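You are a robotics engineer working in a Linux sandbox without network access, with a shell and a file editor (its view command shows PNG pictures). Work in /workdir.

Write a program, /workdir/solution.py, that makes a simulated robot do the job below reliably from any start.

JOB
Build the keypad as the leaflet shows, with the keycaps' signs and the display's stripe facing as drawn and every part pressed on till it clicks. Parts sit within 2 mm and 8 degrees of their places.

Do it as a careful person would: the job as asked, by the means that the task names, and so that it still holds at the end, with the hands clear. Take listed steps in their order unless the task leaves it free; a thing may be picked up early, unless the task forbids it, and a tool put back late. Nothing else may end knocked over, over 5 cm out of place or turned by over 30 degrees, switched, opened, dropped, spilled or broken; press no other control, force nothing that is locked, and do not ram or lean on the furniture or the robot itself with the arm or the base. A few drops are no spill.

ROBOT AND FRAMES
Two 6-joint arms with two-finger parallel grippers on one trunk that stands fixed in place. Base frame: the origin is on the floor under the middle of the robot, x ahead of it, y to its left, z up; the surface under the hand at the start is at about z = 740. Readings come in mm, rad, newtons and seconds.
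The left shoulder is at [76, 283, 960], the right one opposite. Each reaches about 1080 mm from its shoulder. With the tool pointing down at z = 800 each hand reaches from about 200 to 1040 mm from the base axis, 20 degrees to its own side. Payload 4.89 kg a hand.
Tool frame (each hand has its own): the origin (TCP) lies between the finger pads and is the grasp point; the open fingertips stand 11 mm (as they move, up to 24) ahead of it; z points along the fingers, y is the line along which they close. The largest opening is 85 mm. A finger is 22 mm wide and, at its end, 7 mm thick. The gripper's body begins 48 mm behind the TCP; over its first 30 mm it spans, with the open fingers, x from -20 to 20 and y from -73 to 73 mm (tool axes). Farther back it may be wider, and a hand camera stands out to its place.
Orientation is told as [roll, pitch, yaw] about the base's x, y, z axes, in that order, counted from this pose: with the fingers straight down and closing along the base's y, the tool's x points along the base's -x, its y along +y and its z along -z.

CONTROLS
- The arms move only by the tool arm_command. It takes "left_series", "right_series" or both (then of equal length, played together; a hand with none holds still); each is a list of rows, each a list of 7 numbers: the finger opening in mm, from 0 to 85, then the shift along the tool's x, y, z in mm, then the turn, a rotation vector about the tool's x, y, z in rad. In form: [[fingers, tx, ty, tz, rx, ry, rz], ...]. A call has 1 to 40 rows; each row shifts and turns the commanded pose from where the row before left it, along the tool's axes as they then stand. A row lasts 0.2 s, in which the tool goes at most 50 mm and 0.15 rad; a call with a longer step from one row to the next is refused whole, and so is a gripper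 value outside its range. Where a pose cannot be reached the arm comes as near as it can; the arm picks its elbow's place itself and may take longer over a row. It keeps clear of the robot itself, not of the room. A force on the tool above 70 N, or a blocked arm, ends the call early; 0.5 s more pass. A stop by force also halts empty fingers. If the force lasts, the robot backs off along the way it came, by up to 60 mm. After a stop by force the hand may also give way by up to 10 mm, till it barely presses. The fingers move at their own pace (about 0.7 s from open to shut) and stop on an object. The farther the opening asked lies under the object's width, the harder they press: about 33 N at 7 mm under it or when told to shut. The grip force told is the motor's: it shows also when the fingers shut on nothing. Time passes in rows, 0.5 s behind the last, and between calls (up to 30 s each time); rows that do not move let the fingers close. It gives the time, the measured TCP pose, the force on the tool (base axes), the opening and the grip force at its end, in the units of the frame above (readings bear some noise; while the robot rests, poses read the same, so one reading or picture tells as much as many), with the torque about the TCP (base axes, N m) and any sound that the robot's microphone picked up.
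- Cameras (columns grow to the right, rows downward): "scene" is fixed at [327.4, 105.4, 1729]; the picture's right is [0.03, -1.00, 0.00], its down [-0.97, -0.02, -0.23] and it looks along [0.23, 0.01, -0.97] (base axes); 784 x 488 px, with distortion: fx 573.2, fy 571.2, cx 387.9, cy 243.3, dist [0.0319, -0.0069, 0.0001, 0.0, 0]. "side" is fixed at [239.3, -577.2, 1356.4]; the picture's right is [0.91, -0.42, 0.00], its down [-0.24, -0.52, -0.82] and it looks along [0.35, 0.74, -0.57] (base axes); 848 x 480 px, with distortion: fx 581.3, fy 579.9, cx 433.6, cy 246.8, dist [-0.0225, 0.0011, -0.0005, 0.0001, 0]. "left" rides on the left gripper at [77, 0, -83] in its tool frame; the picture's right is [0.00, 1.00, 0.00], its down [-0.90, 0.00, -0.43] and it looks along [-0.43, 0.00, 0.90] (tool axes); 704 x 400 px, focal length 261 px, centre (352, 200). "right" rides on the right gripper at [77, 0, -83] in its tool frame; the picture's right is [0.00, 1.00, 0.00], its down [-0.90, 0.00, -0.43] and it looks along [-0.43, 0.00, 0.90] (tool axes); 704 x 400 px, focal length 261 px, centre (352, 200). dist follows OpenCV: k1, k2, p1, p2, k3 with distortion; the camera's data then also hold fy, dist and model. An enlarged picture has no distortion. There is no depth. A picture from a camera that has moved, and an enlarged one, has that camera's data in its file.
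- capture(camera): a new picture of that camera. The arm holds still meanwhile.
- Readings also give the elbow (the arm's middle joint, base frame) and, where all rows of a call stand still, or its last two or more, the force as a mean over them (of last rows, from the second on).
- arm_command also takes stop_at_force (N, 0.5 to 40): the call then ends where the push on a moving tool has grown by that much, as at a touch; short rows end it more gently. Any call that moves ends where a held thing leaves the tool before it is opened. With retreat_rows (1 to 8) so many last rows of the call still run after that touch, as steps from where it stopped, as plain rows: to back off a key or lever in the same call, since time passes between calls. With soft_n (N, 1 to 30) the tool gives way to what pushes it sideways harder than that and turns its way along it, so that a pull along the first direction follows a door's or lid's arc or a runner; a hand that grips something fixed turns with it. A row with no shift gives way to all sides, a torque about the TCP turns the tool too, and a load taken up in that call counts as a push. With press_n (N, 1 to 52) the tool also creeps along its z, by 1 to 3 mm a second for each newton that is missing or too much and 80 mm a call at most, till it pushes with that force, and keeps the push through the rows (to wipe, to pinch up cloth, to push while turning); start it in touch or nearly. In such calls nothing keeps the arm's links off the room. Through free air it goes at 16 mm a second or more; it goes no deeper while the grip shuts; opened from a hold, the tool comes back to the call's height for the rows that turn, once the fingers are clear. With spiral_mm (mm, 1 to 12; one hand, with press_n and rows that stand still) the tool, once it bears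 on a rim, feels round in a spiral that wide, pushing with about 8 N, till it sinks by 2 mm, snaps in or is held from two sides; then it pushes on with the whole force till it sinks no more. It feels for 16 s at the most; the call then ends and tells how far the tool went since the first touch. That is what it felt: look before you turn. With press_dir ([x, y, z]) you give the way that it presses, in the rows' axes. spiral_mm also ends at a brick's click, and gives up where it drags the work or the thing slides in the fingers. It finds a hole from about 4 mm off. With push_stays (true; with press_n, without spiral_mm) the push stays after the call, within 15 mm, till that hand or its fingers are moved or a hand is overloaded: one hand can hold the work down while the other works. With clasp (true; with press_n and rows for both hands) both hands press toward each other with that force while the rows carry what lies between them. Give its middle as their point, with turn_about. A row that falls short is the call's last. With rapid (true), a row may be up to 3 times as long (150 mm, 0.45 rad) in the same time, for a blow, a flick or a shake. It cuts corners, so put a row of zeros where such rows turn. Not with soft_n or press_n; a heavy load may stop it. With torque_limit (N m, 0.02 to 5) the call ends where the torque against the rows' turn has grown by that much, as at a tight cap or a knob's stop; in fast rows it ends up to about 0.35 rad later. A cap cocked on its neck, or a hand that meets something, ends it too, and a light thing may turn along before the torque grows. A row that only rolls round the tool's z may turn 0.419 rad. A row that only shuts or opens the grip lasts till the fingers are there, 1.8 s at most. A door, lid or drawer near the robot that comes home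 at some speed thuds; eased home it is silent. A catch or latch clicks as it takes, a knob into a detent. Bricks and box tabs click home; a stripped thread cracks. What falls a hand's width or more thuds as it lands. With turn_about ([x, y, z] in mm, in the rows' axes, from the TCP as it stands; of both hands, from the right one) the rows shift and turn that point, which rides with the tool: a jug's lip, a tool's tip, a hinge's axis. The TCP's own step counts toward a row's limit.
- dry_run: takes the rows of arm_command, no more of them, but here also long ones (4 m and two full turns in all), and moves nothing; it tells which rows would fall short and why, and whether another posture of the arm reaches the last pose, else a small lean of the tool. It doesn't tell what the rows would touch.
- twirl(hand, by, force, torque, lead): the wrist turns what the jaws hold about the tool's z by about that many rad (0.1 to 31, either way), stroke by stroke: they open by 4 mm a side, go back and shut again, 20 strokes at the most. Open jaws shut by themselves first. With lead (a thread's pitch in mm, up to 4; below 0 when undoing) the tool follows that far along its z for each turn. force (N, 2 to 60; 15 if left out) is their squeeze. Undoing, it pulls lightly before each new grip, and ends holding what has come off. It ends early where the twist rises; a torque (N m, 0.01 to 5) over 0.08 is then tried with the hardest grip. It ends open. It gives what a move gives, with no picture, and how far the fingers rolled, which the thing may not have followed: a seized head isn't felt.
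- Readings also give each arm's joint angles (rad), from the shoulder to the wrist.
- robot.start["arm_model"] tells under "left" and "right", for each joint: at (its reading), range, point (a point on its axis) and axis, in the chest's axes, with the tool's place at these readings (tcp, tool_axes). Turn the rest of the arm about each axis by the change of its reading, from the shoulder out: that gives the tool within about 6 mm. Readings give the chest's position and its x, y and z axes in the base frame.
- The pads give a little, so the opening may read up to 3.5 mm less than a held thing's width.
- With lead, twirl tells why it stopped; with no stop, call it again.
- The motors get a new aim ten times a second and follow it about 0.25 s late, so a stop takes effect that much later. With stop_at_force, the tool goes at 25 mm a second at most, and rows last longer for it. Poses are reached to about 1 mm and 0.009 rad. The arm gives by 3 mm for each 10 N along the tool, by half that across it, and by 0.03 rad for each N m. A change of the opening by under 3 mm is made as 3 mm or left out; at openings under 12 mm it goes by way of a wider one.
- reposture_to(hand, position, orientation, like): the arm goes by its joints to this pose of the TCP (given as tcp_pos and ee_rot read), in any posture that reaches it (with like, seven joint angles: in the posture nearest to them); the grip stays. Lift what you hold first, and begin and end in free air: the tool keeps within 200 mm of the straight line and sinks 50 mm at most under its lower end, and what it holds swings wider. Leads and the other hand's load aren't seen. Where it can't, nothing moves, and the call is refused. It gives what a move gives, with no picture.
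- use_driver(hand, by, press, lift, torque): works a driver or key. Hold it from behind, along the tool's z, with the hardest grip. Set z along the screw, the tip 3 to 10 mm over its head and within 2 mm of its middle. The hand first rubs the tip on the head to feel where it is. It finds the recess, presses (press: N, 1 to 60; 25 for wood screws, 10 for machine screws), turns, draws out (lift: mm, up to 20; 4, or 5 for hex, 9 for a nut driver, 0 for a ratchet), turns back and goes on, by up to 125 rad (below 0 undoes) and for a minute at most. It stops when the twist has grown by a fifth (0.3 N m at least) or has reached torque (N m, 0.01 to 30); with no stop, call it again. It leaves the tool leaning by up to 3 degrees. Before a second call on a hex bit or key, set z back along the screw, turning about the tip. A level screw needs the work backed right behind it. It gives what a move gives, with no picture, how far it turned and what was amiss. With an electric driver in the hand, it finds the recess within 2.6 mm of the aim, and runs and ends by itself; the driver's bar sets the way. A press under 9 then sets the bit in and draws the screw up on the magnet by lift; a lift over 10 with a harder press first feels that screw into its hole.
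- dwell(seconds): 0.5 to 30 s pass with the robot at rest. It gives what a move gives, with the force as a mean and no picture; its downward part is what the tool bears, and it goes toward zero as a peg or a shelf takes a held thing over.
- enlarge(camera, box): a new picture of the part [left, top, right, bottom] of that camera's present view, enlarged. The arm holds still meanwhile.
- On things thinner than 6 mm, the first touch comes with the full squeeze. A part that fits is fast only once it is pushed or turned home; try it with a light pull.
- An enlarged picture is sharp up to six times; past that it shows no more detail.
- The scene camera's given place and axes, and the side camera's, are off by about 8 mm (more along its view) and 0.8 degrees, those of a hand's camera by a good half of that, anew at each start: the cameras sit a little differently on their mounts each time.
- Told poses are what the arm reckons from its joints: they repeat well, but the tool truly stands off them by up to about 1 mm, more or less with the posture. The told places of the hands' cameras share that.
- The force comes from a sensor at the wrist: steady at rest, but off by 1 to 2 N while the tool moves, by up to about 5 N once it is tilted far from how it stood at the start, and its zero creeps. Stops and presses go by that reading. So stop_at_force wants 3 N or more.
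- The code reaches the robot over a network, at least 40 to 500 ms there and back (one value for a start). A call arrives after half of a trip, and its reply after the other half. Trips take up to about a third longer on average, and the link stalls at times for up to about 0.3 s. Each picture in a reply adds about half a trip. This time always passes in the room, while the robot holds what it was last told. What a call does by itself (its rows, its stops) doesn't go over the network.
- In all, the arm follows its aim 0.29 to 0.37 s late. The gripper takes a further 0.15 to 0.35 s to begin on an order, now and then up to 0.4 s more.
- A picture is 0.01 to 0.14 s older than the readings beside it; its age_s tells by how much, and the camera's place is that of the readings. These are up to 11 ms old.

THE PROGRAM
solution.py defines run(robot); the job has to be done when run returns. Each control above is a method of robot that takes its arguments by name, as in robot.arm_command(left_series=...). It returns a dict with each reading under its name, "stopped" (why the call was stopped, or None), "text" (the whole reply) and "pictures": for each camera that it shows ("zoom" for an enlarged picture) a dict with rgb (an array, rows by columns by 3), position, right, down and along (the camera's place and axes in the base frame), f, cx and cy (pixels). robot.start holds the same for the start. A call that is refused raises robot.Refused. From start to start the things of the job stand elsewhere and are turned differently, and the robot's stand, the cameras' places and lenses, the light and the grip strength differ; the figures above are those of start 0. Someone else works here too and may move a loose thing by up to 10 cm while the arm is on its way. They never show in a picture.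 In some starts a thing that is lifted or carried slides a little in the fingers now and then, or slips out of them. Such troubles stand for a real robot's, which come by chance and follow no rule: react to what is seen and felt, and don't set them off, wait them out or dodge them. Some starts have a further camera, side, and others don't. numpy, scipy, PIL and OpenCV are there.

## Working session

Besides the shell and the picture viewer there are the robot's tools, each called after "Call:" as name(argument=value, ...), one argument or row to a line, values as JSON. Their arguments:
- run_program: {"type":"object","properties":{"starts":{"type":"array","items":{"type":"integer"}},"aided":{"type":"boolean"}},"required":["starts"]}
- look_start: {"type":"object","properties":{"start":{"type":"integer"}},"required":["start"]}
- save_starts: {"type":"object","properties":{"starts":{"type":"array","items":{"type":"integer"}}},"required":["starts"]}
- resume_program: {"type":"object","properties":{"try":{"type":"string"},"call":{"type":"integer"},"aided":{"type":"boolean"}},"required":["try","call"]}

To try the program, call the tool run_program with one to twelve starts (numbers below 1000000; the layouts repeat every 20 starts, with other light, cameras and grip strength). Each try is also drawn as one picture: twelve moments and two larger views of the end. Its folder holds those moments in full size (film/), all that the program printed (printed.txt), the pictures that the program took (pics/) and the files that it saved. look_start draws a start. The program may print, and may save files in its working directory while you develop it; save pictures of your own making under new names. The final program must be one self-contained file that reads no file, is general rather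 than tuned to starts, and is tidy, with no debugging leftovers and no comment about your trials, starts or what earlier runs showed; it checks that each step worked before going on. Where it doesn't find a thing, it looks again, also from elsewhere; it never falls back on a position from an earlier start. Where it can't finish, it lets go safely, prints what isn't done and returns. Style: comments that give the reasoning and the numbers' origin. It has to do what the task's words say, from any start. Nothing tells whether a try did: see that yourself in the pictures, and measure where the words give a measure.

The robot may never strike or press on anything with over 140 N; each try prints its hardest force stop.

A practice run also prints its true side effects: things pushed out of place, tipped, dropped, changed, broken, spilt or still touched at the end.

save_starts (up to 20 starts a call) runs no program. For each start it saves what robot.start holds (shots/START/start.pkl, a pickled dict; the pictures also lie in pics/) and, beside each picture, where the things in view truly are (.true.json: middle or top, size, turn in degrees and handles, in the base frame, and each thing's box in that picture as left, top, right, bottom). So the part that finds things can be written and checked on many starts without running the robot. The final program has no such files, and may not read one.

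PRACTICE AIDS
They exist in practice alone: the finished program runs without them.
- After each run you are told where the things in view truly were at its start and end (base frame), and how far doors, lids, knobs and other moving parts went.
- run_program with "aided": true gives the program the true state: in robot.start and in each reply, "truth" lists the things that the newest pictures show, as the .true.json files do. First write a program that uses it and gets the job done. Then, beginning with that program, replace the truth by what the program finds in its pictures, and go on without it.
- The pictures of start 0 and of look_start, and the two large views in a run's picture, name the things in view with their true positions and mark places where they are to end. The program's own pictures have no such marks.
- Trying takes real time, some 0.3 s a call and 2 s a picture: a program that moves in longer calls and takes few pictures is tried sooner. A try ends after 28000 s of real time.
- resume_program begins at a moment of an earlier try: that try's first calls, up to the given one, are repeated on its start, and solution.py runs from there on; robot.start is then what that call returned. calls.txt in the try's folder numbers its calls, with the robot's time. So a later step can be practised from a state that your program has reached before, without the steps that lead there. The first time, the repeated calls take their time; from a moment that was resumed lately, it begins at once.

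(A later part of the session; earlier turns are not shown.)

View /workdir/view/m0.png

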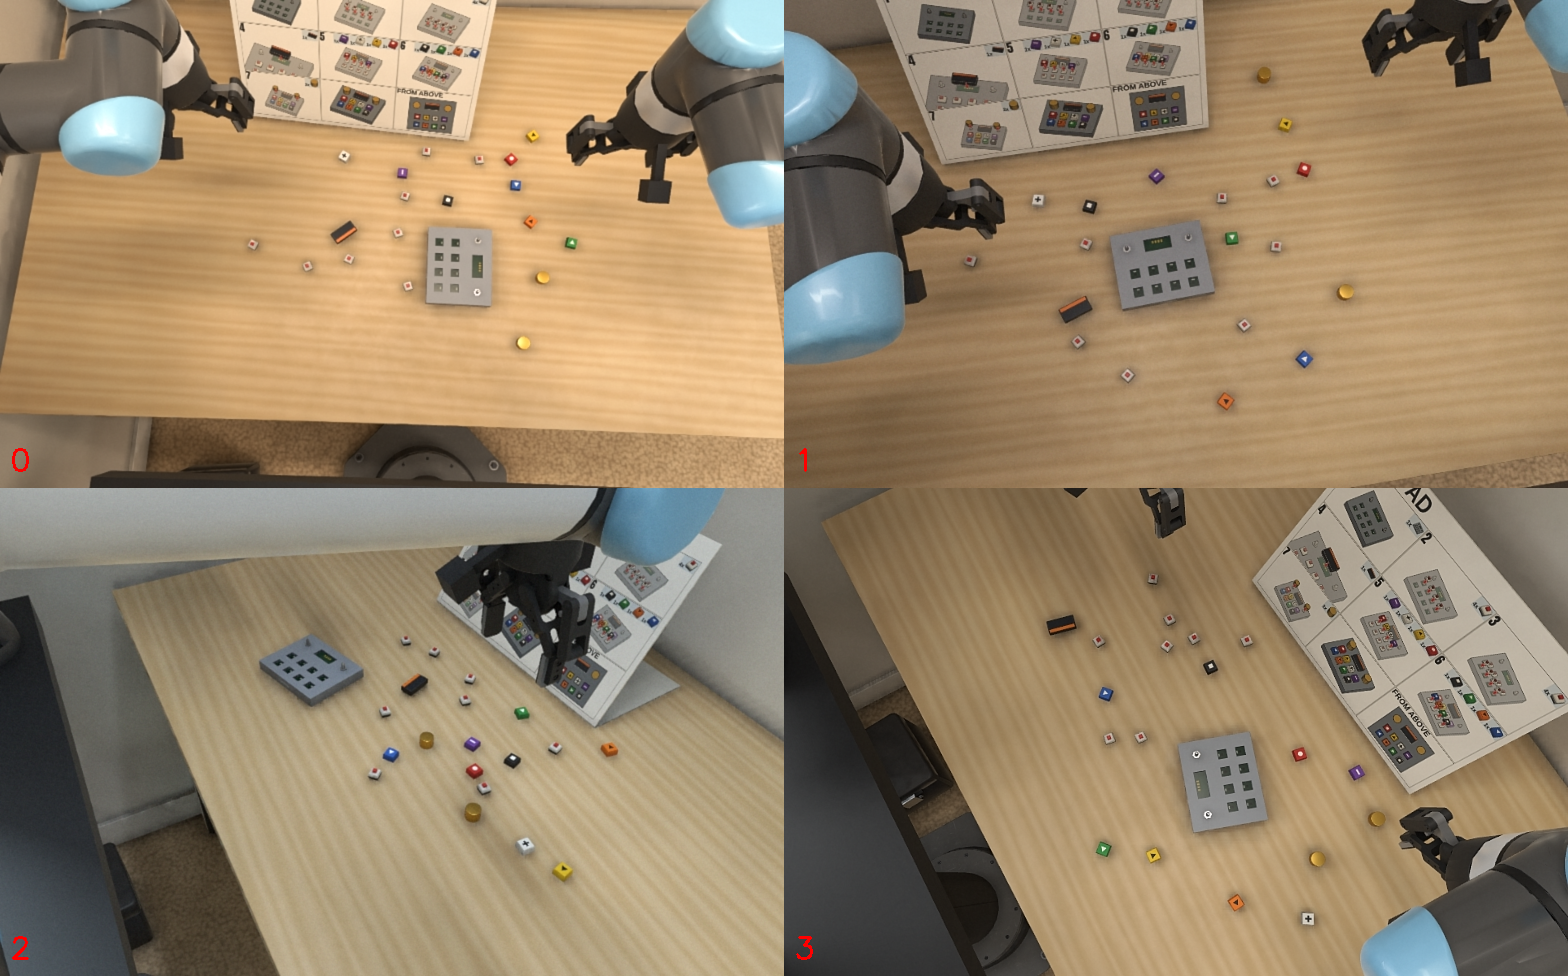

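View /workdir/view/m1.png

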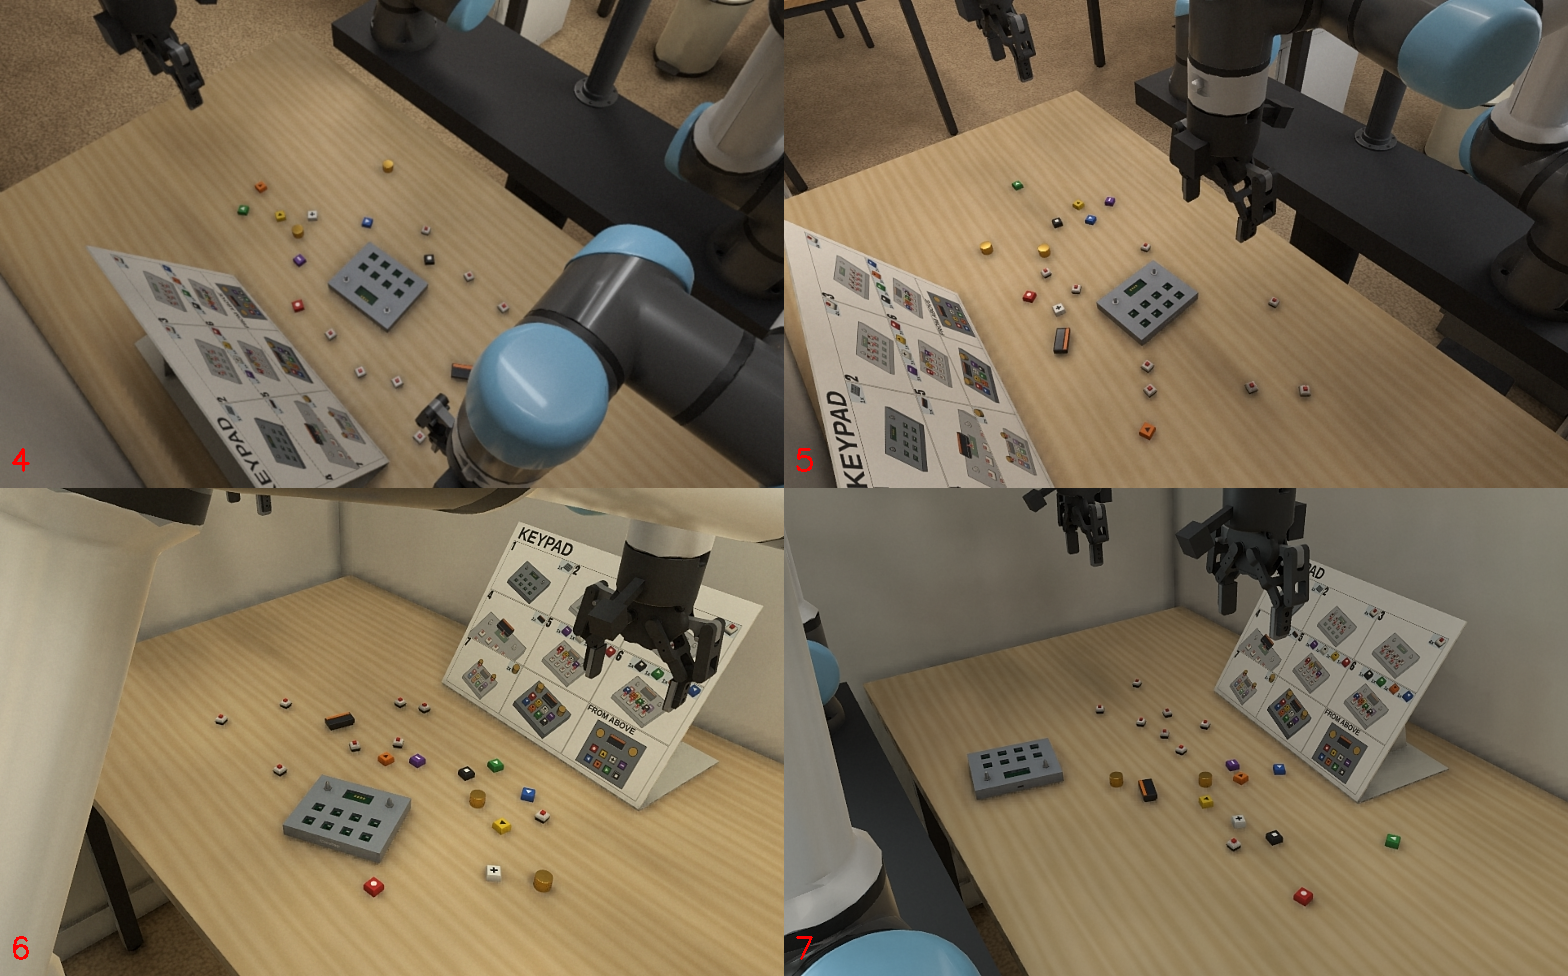

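View /workdir/view/m2.png

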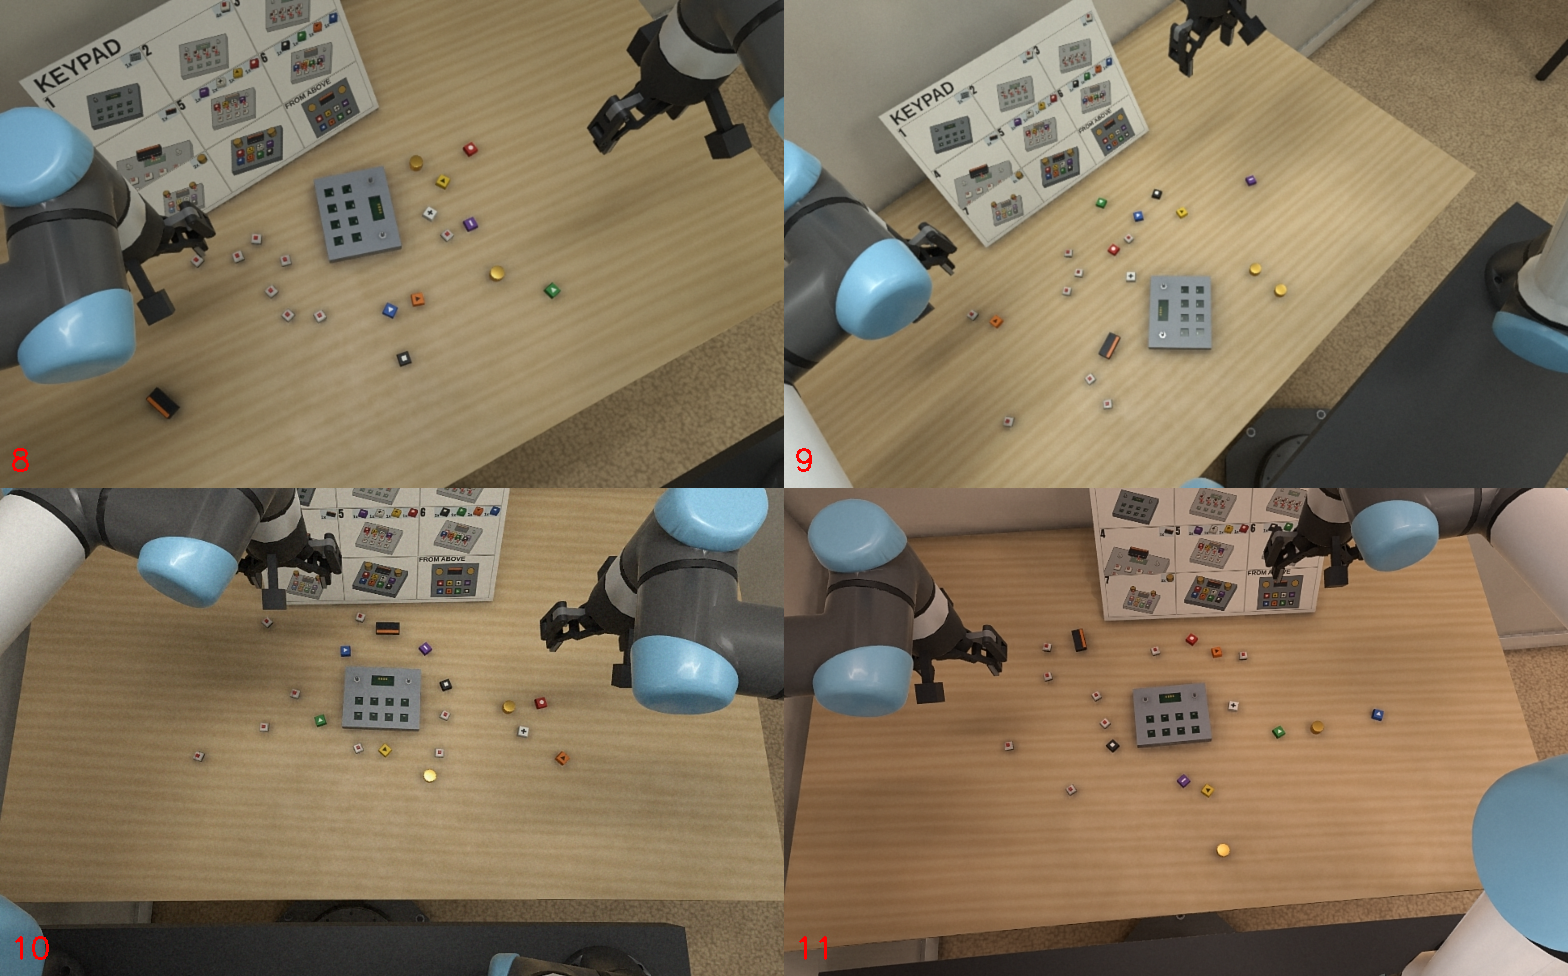

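View /workdir/view/m3.png

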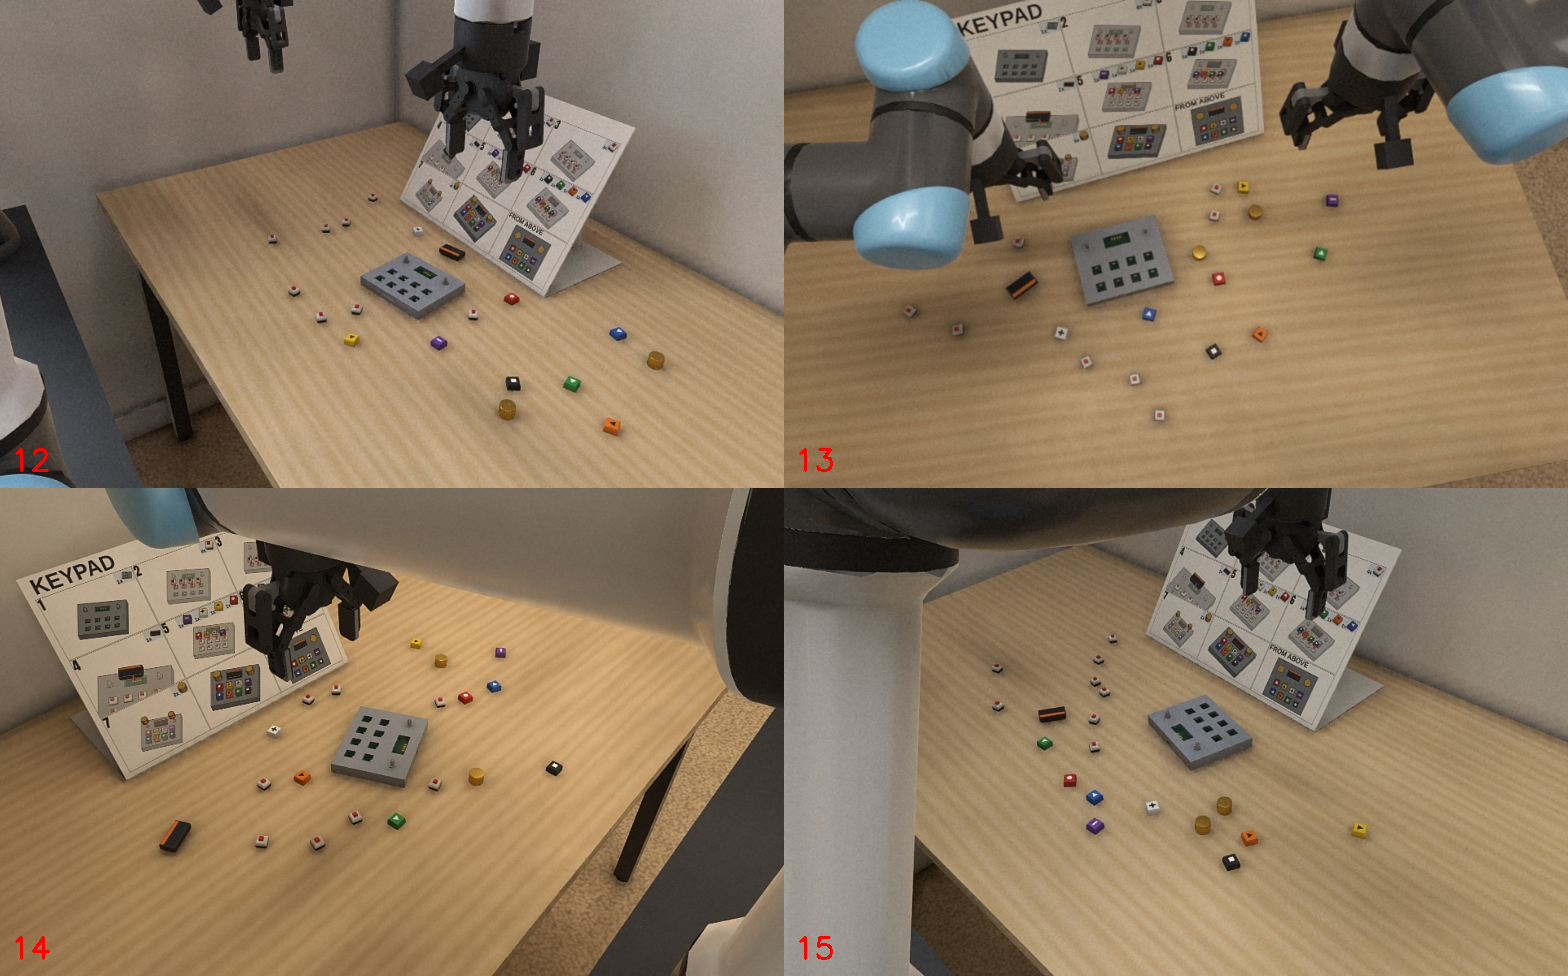

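View /workdir/view/m4.png

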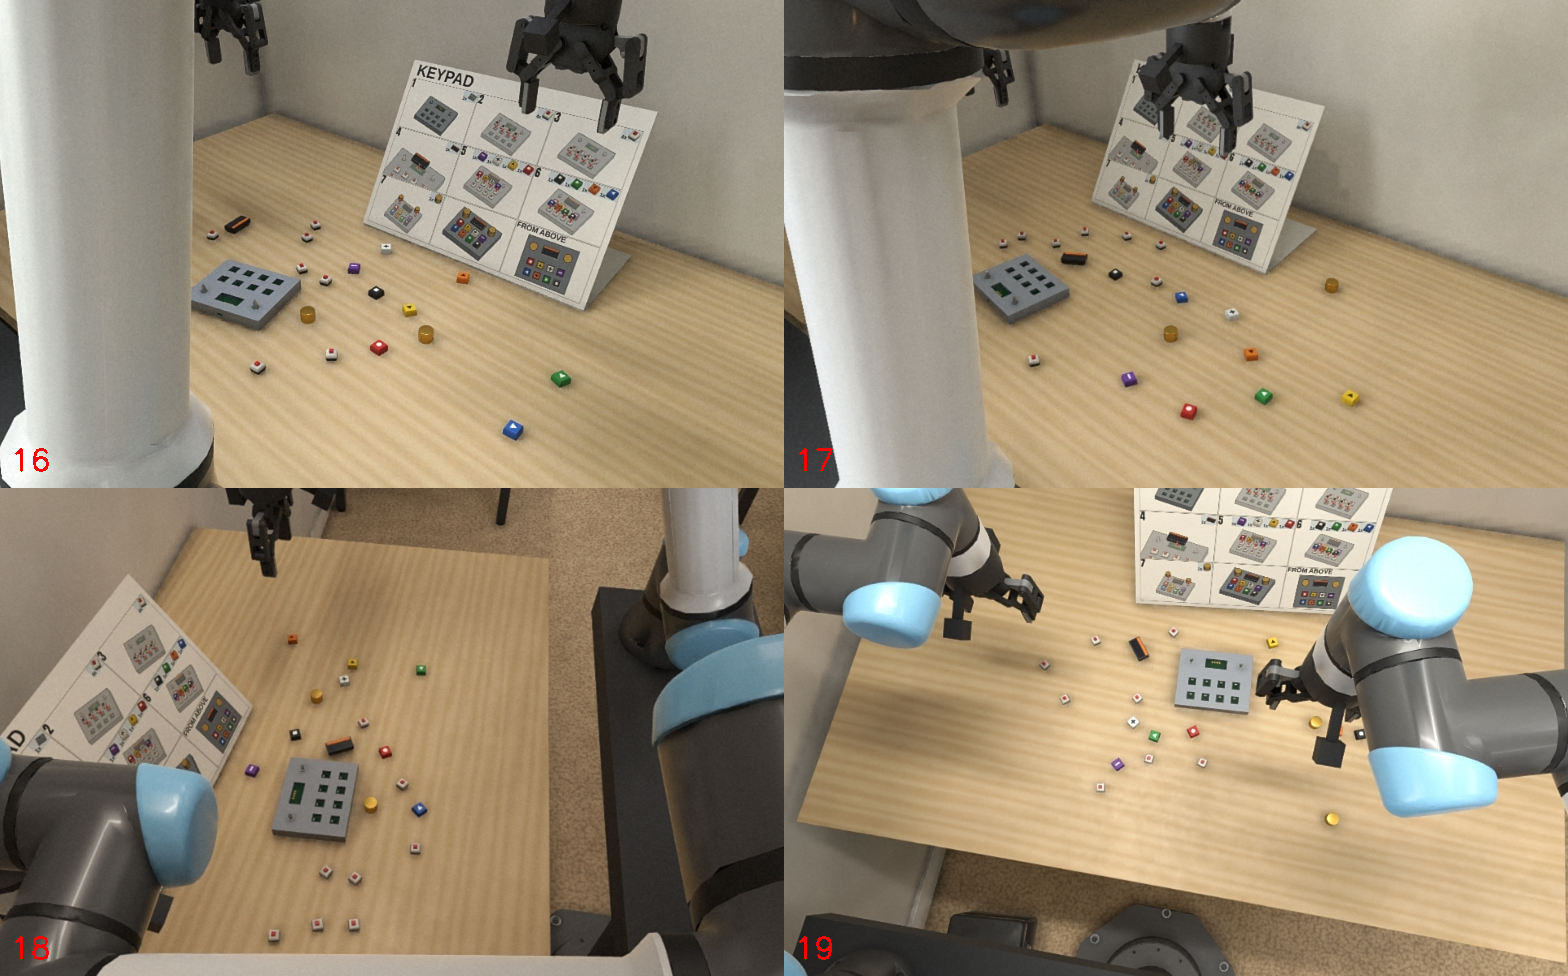

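```bash
cd /workdir; cat > solution.py <<'E'
import numpy as np, cv2
def run(robot):
    s=robot.start
    key=round(s['left_tcp_pos'][0],1)
    boxes={591.6:[[360,50,670,320],[500,220,610,310],[360,50,520,190],[510,80,670,220],[360,150,520,280]],
           673.1:[[10,0,390,250],[280,70,385,150]],
           691.8:[[560,210,680,325]],
           677.7:[[290,90,370,170]]}
    for b in boxes[key]:
        r=robot.enlarge(camera='scene',box=b)
        z=r['pictures']['zoom']
        print(b,{k:(v if k!='rgb' else v.shape) for k,v in z.items()})
    print(r['text'])
E
```

```text
(no output)
```

Call:
run_program(
  starts=[16,8,6,9],
)

```text
start 16: the program ran to its end; ended at 0 s after 5 calls; force stops 0; side effects: none; picture: runs/002_start16/film.png
truly, at the start (base frame, mm): keypad case middle [441.0, 100.0, 756.0], turned 105.0 degrees; key switch middle [548.0, 84.0, 748.0], turned -24.0 degrees; key switch middle [659.0, 165.0, 748.0], turned -20.0 degrees; key switch middle [352.0, -40.0, 748.0], turned 95.0 degrees; key switch middle [431.0, -96.0, 748.0], turned 131.0 degrees; key switch middle [549.0, 31.0, 748.0], turned -167.0 degrees; key switch middle [520.0, 278.0, 748.0], turned -71.0 degrees; key switch middle [419.0, 231.0, 748.0], turned 17.0 degrees; key switch middle [620.0, 146.0, 748.0], turned -5.0 degrees; red keycap middle [484.0, -135.0, 745.0], turned 84.0 degrees; yellow keycap middle [575.0, -115.0, 745.0], turned 146.0 degrees; white keycap middle [681.0, 20.0, 745.0], turned 130.0 degrees; purple keycap middle [603.0, 21.0, 745.0], turned -57.0 degrees; blue keycap middle [475.0, -349.0, 745.0], turned 93.0 degrees; orange keycap middle [694.0, -128.0, 745.0], turned 115.0 degrees; green keycap middle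 [588.0, -352.0, 745.0], turned 67.0 degrees
truly, at the end (base frame, mm): keypad case middle [441.0, 100.0, 756.0], turned 105.0 degrees; key switch middle [548.0, 84.0, 748.0], turned -24.0 degrees; key switch middle [659.0, 165.0, 748.0], turned -20.0 degrees; key switch middle [352.0, -40.0, 748.0], turned 95.0 degrees; key switch middle [431.0, -96.0, 748.0], turned 131.0 degrees; key switch middle [549.0, 31.0, 748.0], turned -167.0 degrees; key switch middle [520.0, 278.0, 748.0], turned -71.0 degrees; key switch middle [419.0, 231.0, 748.0], turned 17.0 degrees; key switch middle [620.0, 146.0, 748.0], turned -5.0 degrees; red keycap middle [484.0, -135.0, 745.0], turned 84.0 degrees; yellow keycap middle [575.0, -115.0, 745.0], turned 146.0 degrees; white keycap middle [681.0, 20.0, 745.0], turned 130.0 degrees; purple keycap middle [603.0, 21.0, 745.0], turned -57.0 degrees; blue keycap middle [475.0, -349.0, 745.0], turned 93.0 degrees; orange keycap middle [694.0, -128.0, 745.0], turned 115.0 degrees; green keycap middle [588.0, -352.0, 745.0], turned 67.0 degrees
[360, 50, 670, 320] {'position': array([ -32.4, -581.9, 1327. ]), 'right': array([ 0.6432, -0.7657,  0.    ]), 'down': array([-0.4039, -0.3392, -0.8496]), 'along': array([ 0.6505,  0.5464, -0.5274]), 'f': 1178.6, 'cx': 163.9, 'cy': 349.3, 'age_s': 0.028, 'rgb': (488, 784, 3)}
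[500, 220, 610, 310] {'position': array([ -32.4, -581.9, 1327. ]), 'right': array([ 0.6432, -0.7657,  0.    ]), 'down': array([-0.4039, -0.3392, -0.8496]), 'along': array([ 0.6505,  0.5464, -0.5274]), 'f': 3533.6, 'cx': -510.3, 'cy': 126.2, 'age_s': 0.041, 'rgb': (488, 784, 3)}
[360, 50, 520, 190] {'position': array([ -32.4, -581.9, 1327. ]), 'right': array([ 0.6432, -0.7657,  0.    ]), 'down': array([-0.4039, -0.3392, -0.8496]), 'along': array([ 0.6505,  0.5464, -0.5274]), 'f': 2275.1, 'cx': 210.6, 'cy': 674.4, 'age_s': 0.021, 'rgb': (488, 784, 3)}
[510, 80, 670, 220] {'position': array([ -32.4, -581.9, 1327. ]), 'right': array([ 0.6432, -0.7657,  0.    ]), 'down': array([-0.4039, -0.3392, -0.8496]), 'along': array([ 0.6505,  0.5464, -0.5274]), 'f': 2273.8, 'cx': -308.8, 'cy': 569.3, 'age_s': 0.044, 'rgb': (488, 784, 3)}
[360, 150, 520, 280] {'position': array([ -32.4, -581.9, 1327. ]), 'right': array([ 0.6432, -0.7657,  0.    ]), 'down': array([-0.4039, -0.3392, -0.8496]), 'along': array([ 0.6505,  0.5464, -0.5274]), 'f': 2445.3, 'cx': 197.0, 'cy': 350.4, 'age_s': 0.024, 'rgb': (488, 784, 3)}
3.75 times; it has an f, cx and cy of its own

start 8: the program ran to its end; ended at 0 s after 2 calls; force stops 0; side effects: none; picture: runs/002_start8/film.png
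truly, at the start (base frame, mm): keypad case middle [710.0, -92.0, 756.0], turned 164.0 degrees; key switch middle [660.0, 78.0, 748.0], turned -75.0 degrees; key switch middle [756.0, 158.0, 748.0], turned 22.0 degrees; key switch middle [592.0, 30.0, 748.0], turned -86.0 degrees; key switch middle [616.0, -199.0, 748.0], turned 105.0 degrees; key switch middle [694.0, 39.0, 748.0], turned -100.0 degrees; key switch middle [615.0, 71.0, 748.0], turned 110.0 degrees; key switch middle [746.0, 64.0, 748.0], turned 150.0 degrees; key switch middle [733.0, 100.0, 748.0], turned -93.0 degrees; red keycap middle [727.0, -305.0, 745.0], turned -174.0 degrees; yellow keycap middle [698.0, -238.0, 745.0], turned -147.0 degrees; white keycap middle [659.0, -193.0, 745.0], turned 29.0 degrees; purple keycap middle [615.0, -241.0, 745.0], turned 177.0 degrees; blue keycap middle [552.0, -66.0, 745.0], turned -53.0 degrees; orange keycap middle [548.0, -111.0, 745.0], turned -16.0 degrees; green keycap middle [466.0, -296.0, 745.0], turned 15.0 degrees
truly, at the end (base frame, mm): keypad case middle [710.0, -92.0, 756.0], turned 164.0 degrees; key switch middle [660.0, 78.0, 748.0], turned -75.0 degrees; key switch middle [756.0, 158.0, 748.0], turned 22.0 degrees; key switch middle [592.0, 30.0, 748.0], turned -86.0 degrees; key switch middle [616.0, -199.0, 748.0], turned 105.0 degrees; key switch middle [694.0, 39.0, 748.0], turned -100.0 degrees; key switch middle [615.0, 71.0, 748.0], turned 110.0 degrees; key switch middle [746.0, 64.0, 748.0], turned 150.0 degrees; key switch middle [733.0, 100.0, 748.0], turned -93.0 degrees; red keycap middle [727.0, -305.0, 745.0], turned -174.0 degrees; yellow keycap middle [698.0, -238.0, 745.0], turned -147.0 degrees; white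 keycap middle [659.0, -193.0, 745.0], turned 29.0 degrees; purple keycap middle [615.0, -241.0, 745.0], turned 177.0 degrees; blue keycap middle [552.0, -66.0, 745.0], turned -53.0 degrees; orange keycap middle [548.0, -111.0, 745.0], turned -16.0 degrees; green keycap middle [466.0, -296.0, 745.0], turned 15.0 degrees
[10, 0, 390, 250] {'position': array([ 368. ,   30.8, 1705.4]), 'right': array([-0.461 , -0.8874,  0.    ]), 'down': array([-0.8405,  0.4367, -0.3206]), 'along': array([ 0.2845, -0.1478, -0.9472]), 'f': 1275.5, 'cx': 755.6, 'cy': 475.1, 'age_s': 0.138, 'rgb': (488, 784, 3)}
[280, 70, 385, 150] {'position': array([ 368. ,   30.8, 1705.4]), 'right': array([-0.461 , -0.8874,  0.    ]), 'down': array([-0.8405,  0.4367, -0.3206]), 'along': array([ 0.2845, -0.1478, -0.9472]), 'f': 3982.1, 'cx': 729.6, 'cy': 1059.0, 'age_s': 0.111, 'rgb': (488, 784, 3)}
6.10 times; it has an f, cx and cy of its own

start 6: the program ran to its end; ended at 1 s after 1 calls; force stops 0; side effects: none; picture: runs/002_start6/film.png
truly, at the start (base frame, mm): keypad case middle [531.0, -76.0, 756.0], turned -64.0 degrees; key switch middle [728.0, -245.0, 748.0], turned -175.0 degrees; key switch middle [633.0, 218.0, 748.0], turned -76.0 degrees; key switch middle [698.0, 8.0, 748.0], turned 127.0 degrees; key switch middle [527.0, 247.0, 748.0], turned -153.0 degrees; key switch middle [799.0, 52.0, 748.0], turned -94.0 degrees; key switch middle [522.0, 73.0, 748.0], turned 98.0 degrees; key switch middle [780.0, 91.0, 748.0], turned -180.0 degrees; key switch middle [642.0, 46.0, 748.0], turned 154.0 degrees; red keycap middle [479.0, -186.0, 745.0], turned 94.0 degrees; yellow keycap middle [674.0, -220.0, 745.0], turned 82.0 degrees; white keycap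 middle [601.0, -268.0, 745.0], turned -138.0 degrees; purple keycap middle [690.0, -44.0, 745.0], turned -91.0 degrees; blue keycap middle [751.0, -204.0, 745.0], turned 29.0 degrees; orange keycap middle [657.0, -9.0, 745.0], turned 87.0 degrees; green keycap middle [768.0, -130.0, 745.0], turned -106.0 degrees
truly, at the end (base frame, mm): keypad case middle [531.0, -76.0, 756.0], turned -64.0 degrees; key switch middle [728.0, -245.0, 748.0], turned -175.0 degrees; key switch middle [633.0, 218.0, 748.0], turned -76.0 degrees; key switch middle [698.0, 8.0, 748.0], turned 127.0 degrees; key switch middle [527.0, 247.0, 748.0], turned -153.0 degrees; key switch middle [799.0, 52.0, 748.0], turned -94.0 degrees; key switch middle [522.0, 73.0, 748.0], turned 98.0 degrees; key switch middle [780.0, 91.0, 748.0], turned -180.0 degrees; key switch middle [642.0, 46.0, 748.0], turned 154.0 degrees; red keycap middle [479.0, -186.0, 745.0], turned 94.0 degrees; yellow keycap middle [674.0, -220.0, 745.0], turned 82.0 degrees; white keycap middle [601.0, -268.0, 745.0], turned -138.0 degrees; purple keycap middle [690.0, -44.0, 745.0], turned -91.0 degrees; blue keycap middle [751.0, -204.0, 745.0], turned 29.0 degrees; orange keycap middle [657.0, -9.0, 745.0], turned 87.0 degrees; green keycap middle [768.0, -130.0, 745.0], turned -106.0 degrees
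[560, 210, 680, 325] {'position': array([ 145.8, -586.5, 1337.7]), 'right': array([ 0.7343, -0.6789,  0.    ]), 'down': array([-0.3839, -0.4153, -0.8247]), 'along': array([ 0.5599,  0.6056, -0.5656]), 'f': 2770.0, 'cx': -588.5, 'cy': 141.3, 'age_s': 0.041, 'rgb': (488, 784, 3)}
4.24 times; it has an f, cx and cy of its own

start 9: the program ran to its end; ended at 0 s after 1 calls; force stops 0; side effects: none; picture: runs/002_start9/film.png
truly, at the start (base frame, mm): keypad case middle [465.0, 39.0, 756.0], turned -46.0 degrees; key switch middle [437.0, 242.0, 748.0], turned 141.0 degrees; key switch middle [645.0, 160.0, 748.0], turned -53.0 degrees; key switch middle [534.0, 380.0, 748.0], turned 35.0 degrees; key switch middle [657.0, 120.0, 748.0], turned -51.0 degrees; key switch middle [643.0, 3.0, 748.0], turned -88.0 degrees; key switch middle [732.0, 313.0, 748.0], turned 12.0 degrees; key switch middle [490.0, 236.0, 748.0], turned -96.0 degrees; key switch middle [703.0, 108.0, 748.0], turned -136.0 degrees; red keycap middle [647.0, 40.0, 745.0], turned 101.0 degrees; yellow keycap middle [611.0, -112.0, 745.0], turned 168.0 degrees; white keycap middle [581.0, 55.0, 745.0], turned 45.0 degrees; purple keycap middle [563.0, -267.0, 745.0], turned 67.0 degrees; blue keycap middle [667.0, -45.0, 745.0], turned 59.0 degrees; orange keycap middle [691.0, 290.0, 745.0], turned 10.0 degrees; green keycap middle [743.0, -12.0, 745.0], turned 116.0 degrees
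truly, at the end (base frame, mm): keypad case middle [465.0, 39.0, 756.0], turned -46.0 degrees; key switch middle [437.0, 242.0, 748.0], turned 141.0 degrees; key switch middle [645.0, 160.0, 748.0], turned -53.0 degrees; key switch middle [534.0, 380.0, 748.0], turned 35.0 degrees; key switch middle [657.0, 120.0, 748.0], turned -51.0 degrees; key switch middle [643.0, 3.0, 748.0], turned -88.0 degrees; key switch middle [732.0, 313.0, 748.0], turned 12.0 degrees; key switch middle [490.0, 236.0, 748.0], turned -96.0 degrees; key switch middle [703.0, 108.0, 748.0], turned -136.0 degrees; red keycap middle [647.0, 40.0, 745.0], turned 101.0 degrees; yellow keycap middle [611.0, -112.0, 745.0], turned 168.0 degrees; white keycap middle [581.0, 55.0, 745.0], turned 45.0 degrees; purple keycap middle [563.0, -267.0, 745.0], turned 67.0 degrees; blue keycap middle [667.0, -45.0, 745.0], turned 59.0 degrees; orange keycap middle [691.0, 290.0, 745.0], turned 10.0 degrees; green keycap middle [743.0, -12.0, 745.0], turned 116.0 degrees
[290, 90, 370, 170] {'position': array([ 259. ,  245.3, 1678.9]), 'right': array([-0.7066, -0.7076,  0.    ]), 'down': array([-0.6409,  0.64  , -0.4239]), 'along': array([ 0.3   , -0.2996, -0.9057]), 'f': 3217.3, 'cx': 744.9, 'cy': 936.9, 'age_s': 0.027, 'rgb': (488, 784, 3)}
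6.11 times; it has an f, cx and cy of its own
```

```bash
cd /workdir; ls runs/*/ runs/002_start16/pics; cat runs/002_start16/calls.txt; cat > dev/grid.py <<'E'
import sys,cv2,numpy as np
out=sys.argv[1]; cols=int(sys.argv[2]); fs=sys.argv[3:]
ims=[cv2.imread(f) for f in fs]
h=max(i.shape[0] for i in ims); w=max(i.shape[1] for i in ims)
rows=(len(ims)+cols-1)//cols
G=np.zeros((rows*h,cols*w,3),np.uint8)
for k,(i,f) in enumerate(zip(ims,fs)):
    r,c=divmod(k,cols); G[r*h:r*h+i.shape[0],c*w:c*w+i.shape[1]]=i
    cv2.putText(G,f.split('/')[-1][:-4],(c*w+4,r*h+16),0,.5,(255,0,255),1)
s=min(1,1800/G.shape[1],1500/G.shape[0])
if s<1: G=cv2.resize(G,None,fx=s,fy=s,interpolation=cv2.INTER_AREA)
cv2.imwrite(out,G)
E
python3 dev/grid.py view/a.png 2 runs/002_start16/pics/*zoom*.png runs/002_start8/pics/001*zoom*.png;  python3 dev/grid.py view/b.png 2 runs/002_start16/pics/002*zoom*.png runs/002_start8/pics/002*zoom*.png runs/002_start6/pics/*zoom*.png runs/002_start9/pics/*zoom*.png
```

```text
runs/002_start16/:
calls.txt
film
film.png
pics
printed.txt
solution.py

runs/002_start16/pics:
000_left.json
000_left.png
000_right.json
000_right.png
000_scene.json
000_scene.png
000_side.json
000_side.png
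001_zoom.json
001_zoom.png
002_zoom.json
002_zoom.png
003_zoom.json
003_zoom.png
004_zoom.json
004_zoom.png
005_zoom.json
005_zoom.png

runs/002_start6/:
calls.txt
film
film.png
pics
printed.txt
solution.py

runs/002_start8/:
calls.txt
film
film.png
pics
printed.txt
solution.py

runs/002_start9/:
calls.txt
film
film.png
pics
printed.txt
solution.py
1 0.1 s enlarge
2 0.2 s enlarge
3 0.2 s enlarge
4 0.3 s enlarge
5 0.4 s enlarge
```

View /workdir/view/a.png

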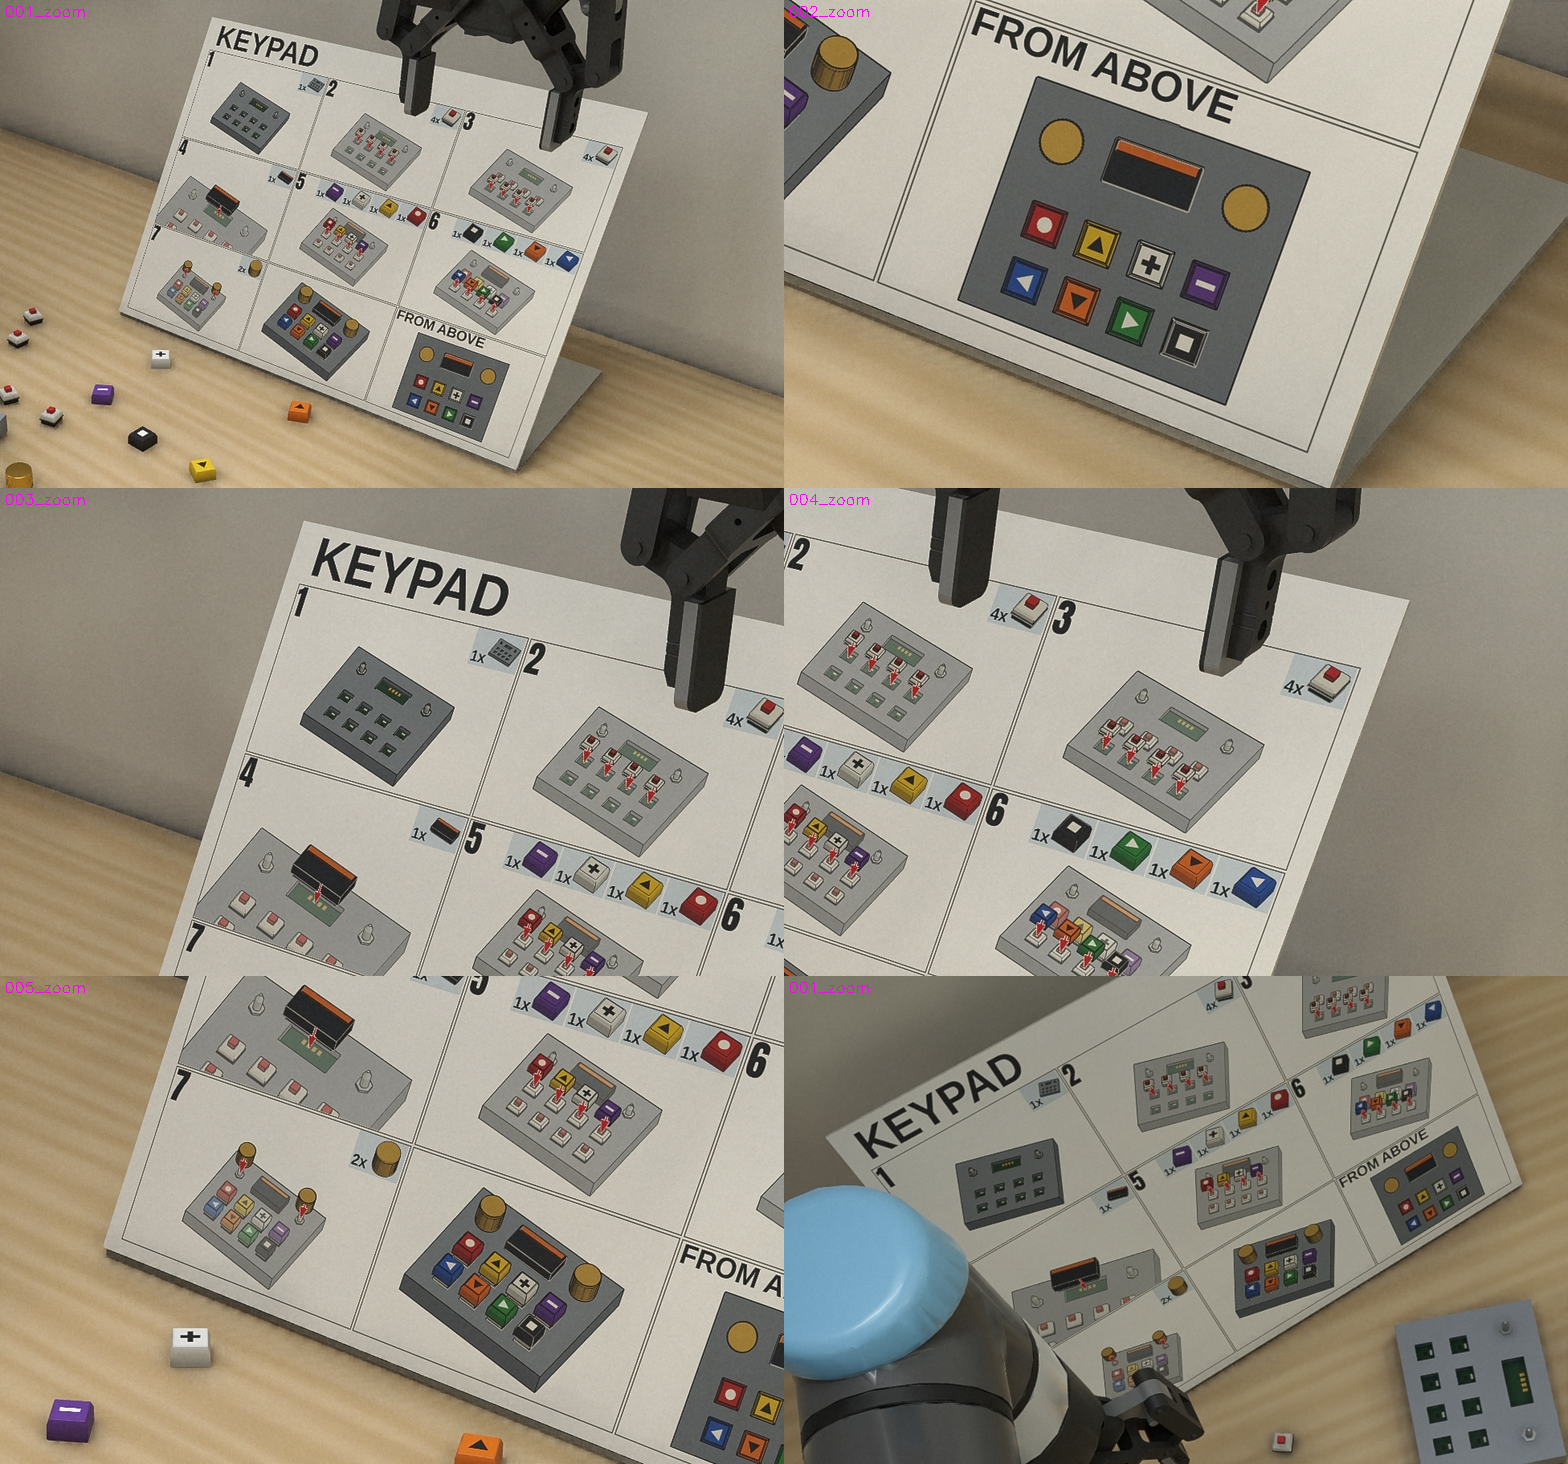

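View /workdir/view/b.png

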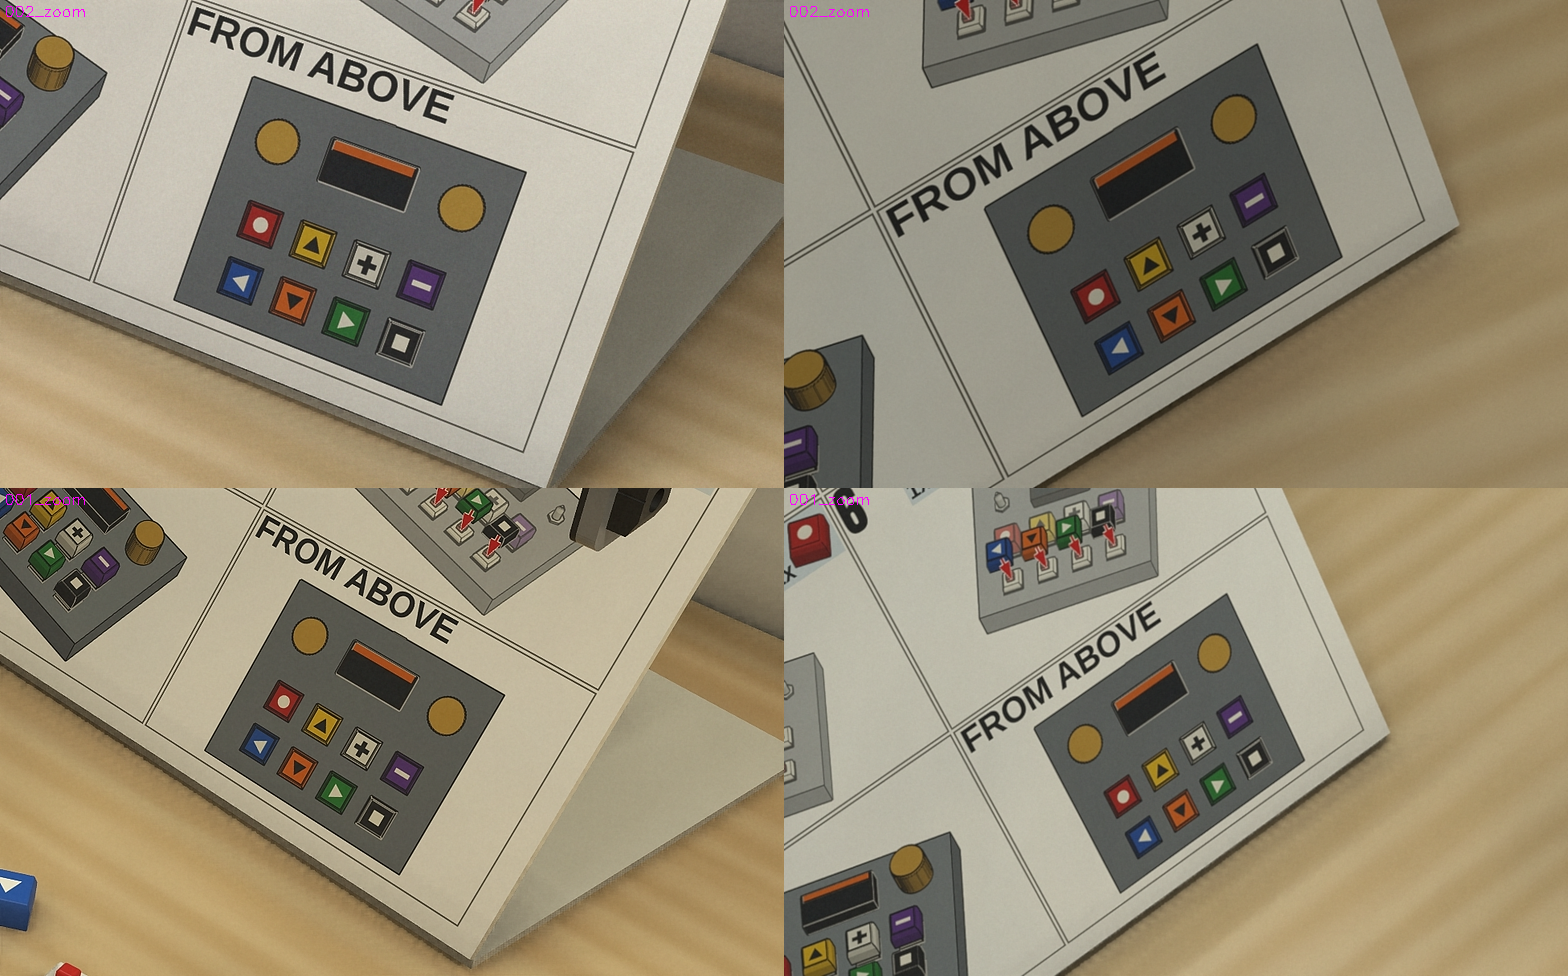

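```bash
cd /workdir; cat > dev/base.py <<'E'
import numpy as np, cv2, pickle, math
from scipy.spatial.transform import Rotation as Rot
R0=np.diag([-1.,1.,-1.])
def rot_of(rpy): return Rot.from_euler('xyz',rpy).as_matrix()@R0
class Arm:
    def __init__(s,robot,side):
        s.robot=robot; s.side=side; s.upd(robot.start); s.open=round(robot.start[side+'_finger_gap'],1); s.open=min(s.open,85)
    def upd(s,r):
        s.r=r; s.p=np.array(r[s.side+'_tcp_pos'],float); s.R=rot_of(r[s.side+'_ee_rot']); s.gap=r[s.side+'_finger_gap']; s.f=np.array(r[s.side+'_ft_force'])
    def cmd(s,rows,**k):
        r=s.robot.arm_command(**{s.side+'_series':[[float(x) for x in w] for w in rows]},**k); s.upd(r); return r
    def rows(s,p,R,step=40,turn=.14):
        dv=Rot.from_matrix(s.R.T@R).as_rotvec(); d=np.array(p)-s.p
        n=max(1,math.ceil(np.linalg.norm(d)/step),math.ceil(np.linalg.norm(dv)/turn))
        out=[]
        for i in range(n):
            Ri=s.R@Rot.from_rotvec(dv*i/n).as_matrix()
            out.append([s.open,*(Ri.T@d/n),*(dv/n)])
        return out
    def go(s,p,rpy=(0,0,0),opening=None,**k):
        if opening is not None: s.open=opening
        r=s.cmd(s.rows(p,rot_of(rpy)),**k)
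        print('go',np.round(p,1),np.round(rpy,3),'->',s.p,r[s.side+'_ee_rot'],'gap',s.gap,r['stopped'],list(r.get('pictures',{})))
        return r
    def zoom(s,P,k):
        c=s.p+s.R@np.array([77,0,-83.]); ax=s.R@np.array([[0,1,0],[-.9025,0,-.4307],[-.4307,0,.9025]]).T
        q=ax.T@(np.array(P)-c); u=352+261*q[0]/q[2]; v=200+261*q[1]/q[2]
        w,h=352/k,200/k
        u=np.clip(u,w,704-w); v=np.clip(v,h,400-h)
        return s.robot.enlarge(camera=s.side,box=[u-w,v-h,u+w,v+h])
E
cat dev/base.py > solution.py; cat >> solution.py <<'E'
def run(robot):
    a=Arm(robot,'right'); b=Arm(robot,'left')
    r=a.go([516,-12,860],(0,0,0)); print(r['text']); print(r.keys())
    r=robot.capture(camera='right'); print(r['text']); print(r.keys())
    a.zoom([516,-12,758],2)
    a.go([516,10,830],(0,0,-1.57))
    robot.capture(camera='right')
    a.zoom([516,10,758],2)
    a.zoom([516,-42,758],5)
    a.zoom([560,-42,758],5)
    a.zoom([516,10,758],5)
    a.go([479,77,800],(0,0,0.3))
    a.zoom([479,77,748],6)
    a.go([479,77,800],(0,0,0.3+1.57))
    a.zoom([479,77,748],6)
    a.go([603,-141,820],(0,0,0))
    a.go([603,-141,790],(0,0,0.87))
    a.zoom([603,-141,745],6)
    a.go([505,-155,800],(0,0,0))
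    robot.capture(camera='right')
    a.zoom([505,-155,745],4)
    a.go([600,-250,950],(0,0,0))
    b.go([575,195,800],(0,0,0.6))
    robot.capture(camera='left')
    b.zoom([575,195,745],4)
    b.go([575,195,800],(0,0,-0.9))
    b.zoom([575,195,745],4)
    for o in (60,40,25,16,0):
        b.go([575,195,850],(0,0,0),opening=o)
        b.go([575,195,850],(0,0,0),opening=o)
        robot.capture(camera='left')
E
```

```text
(no output)
```

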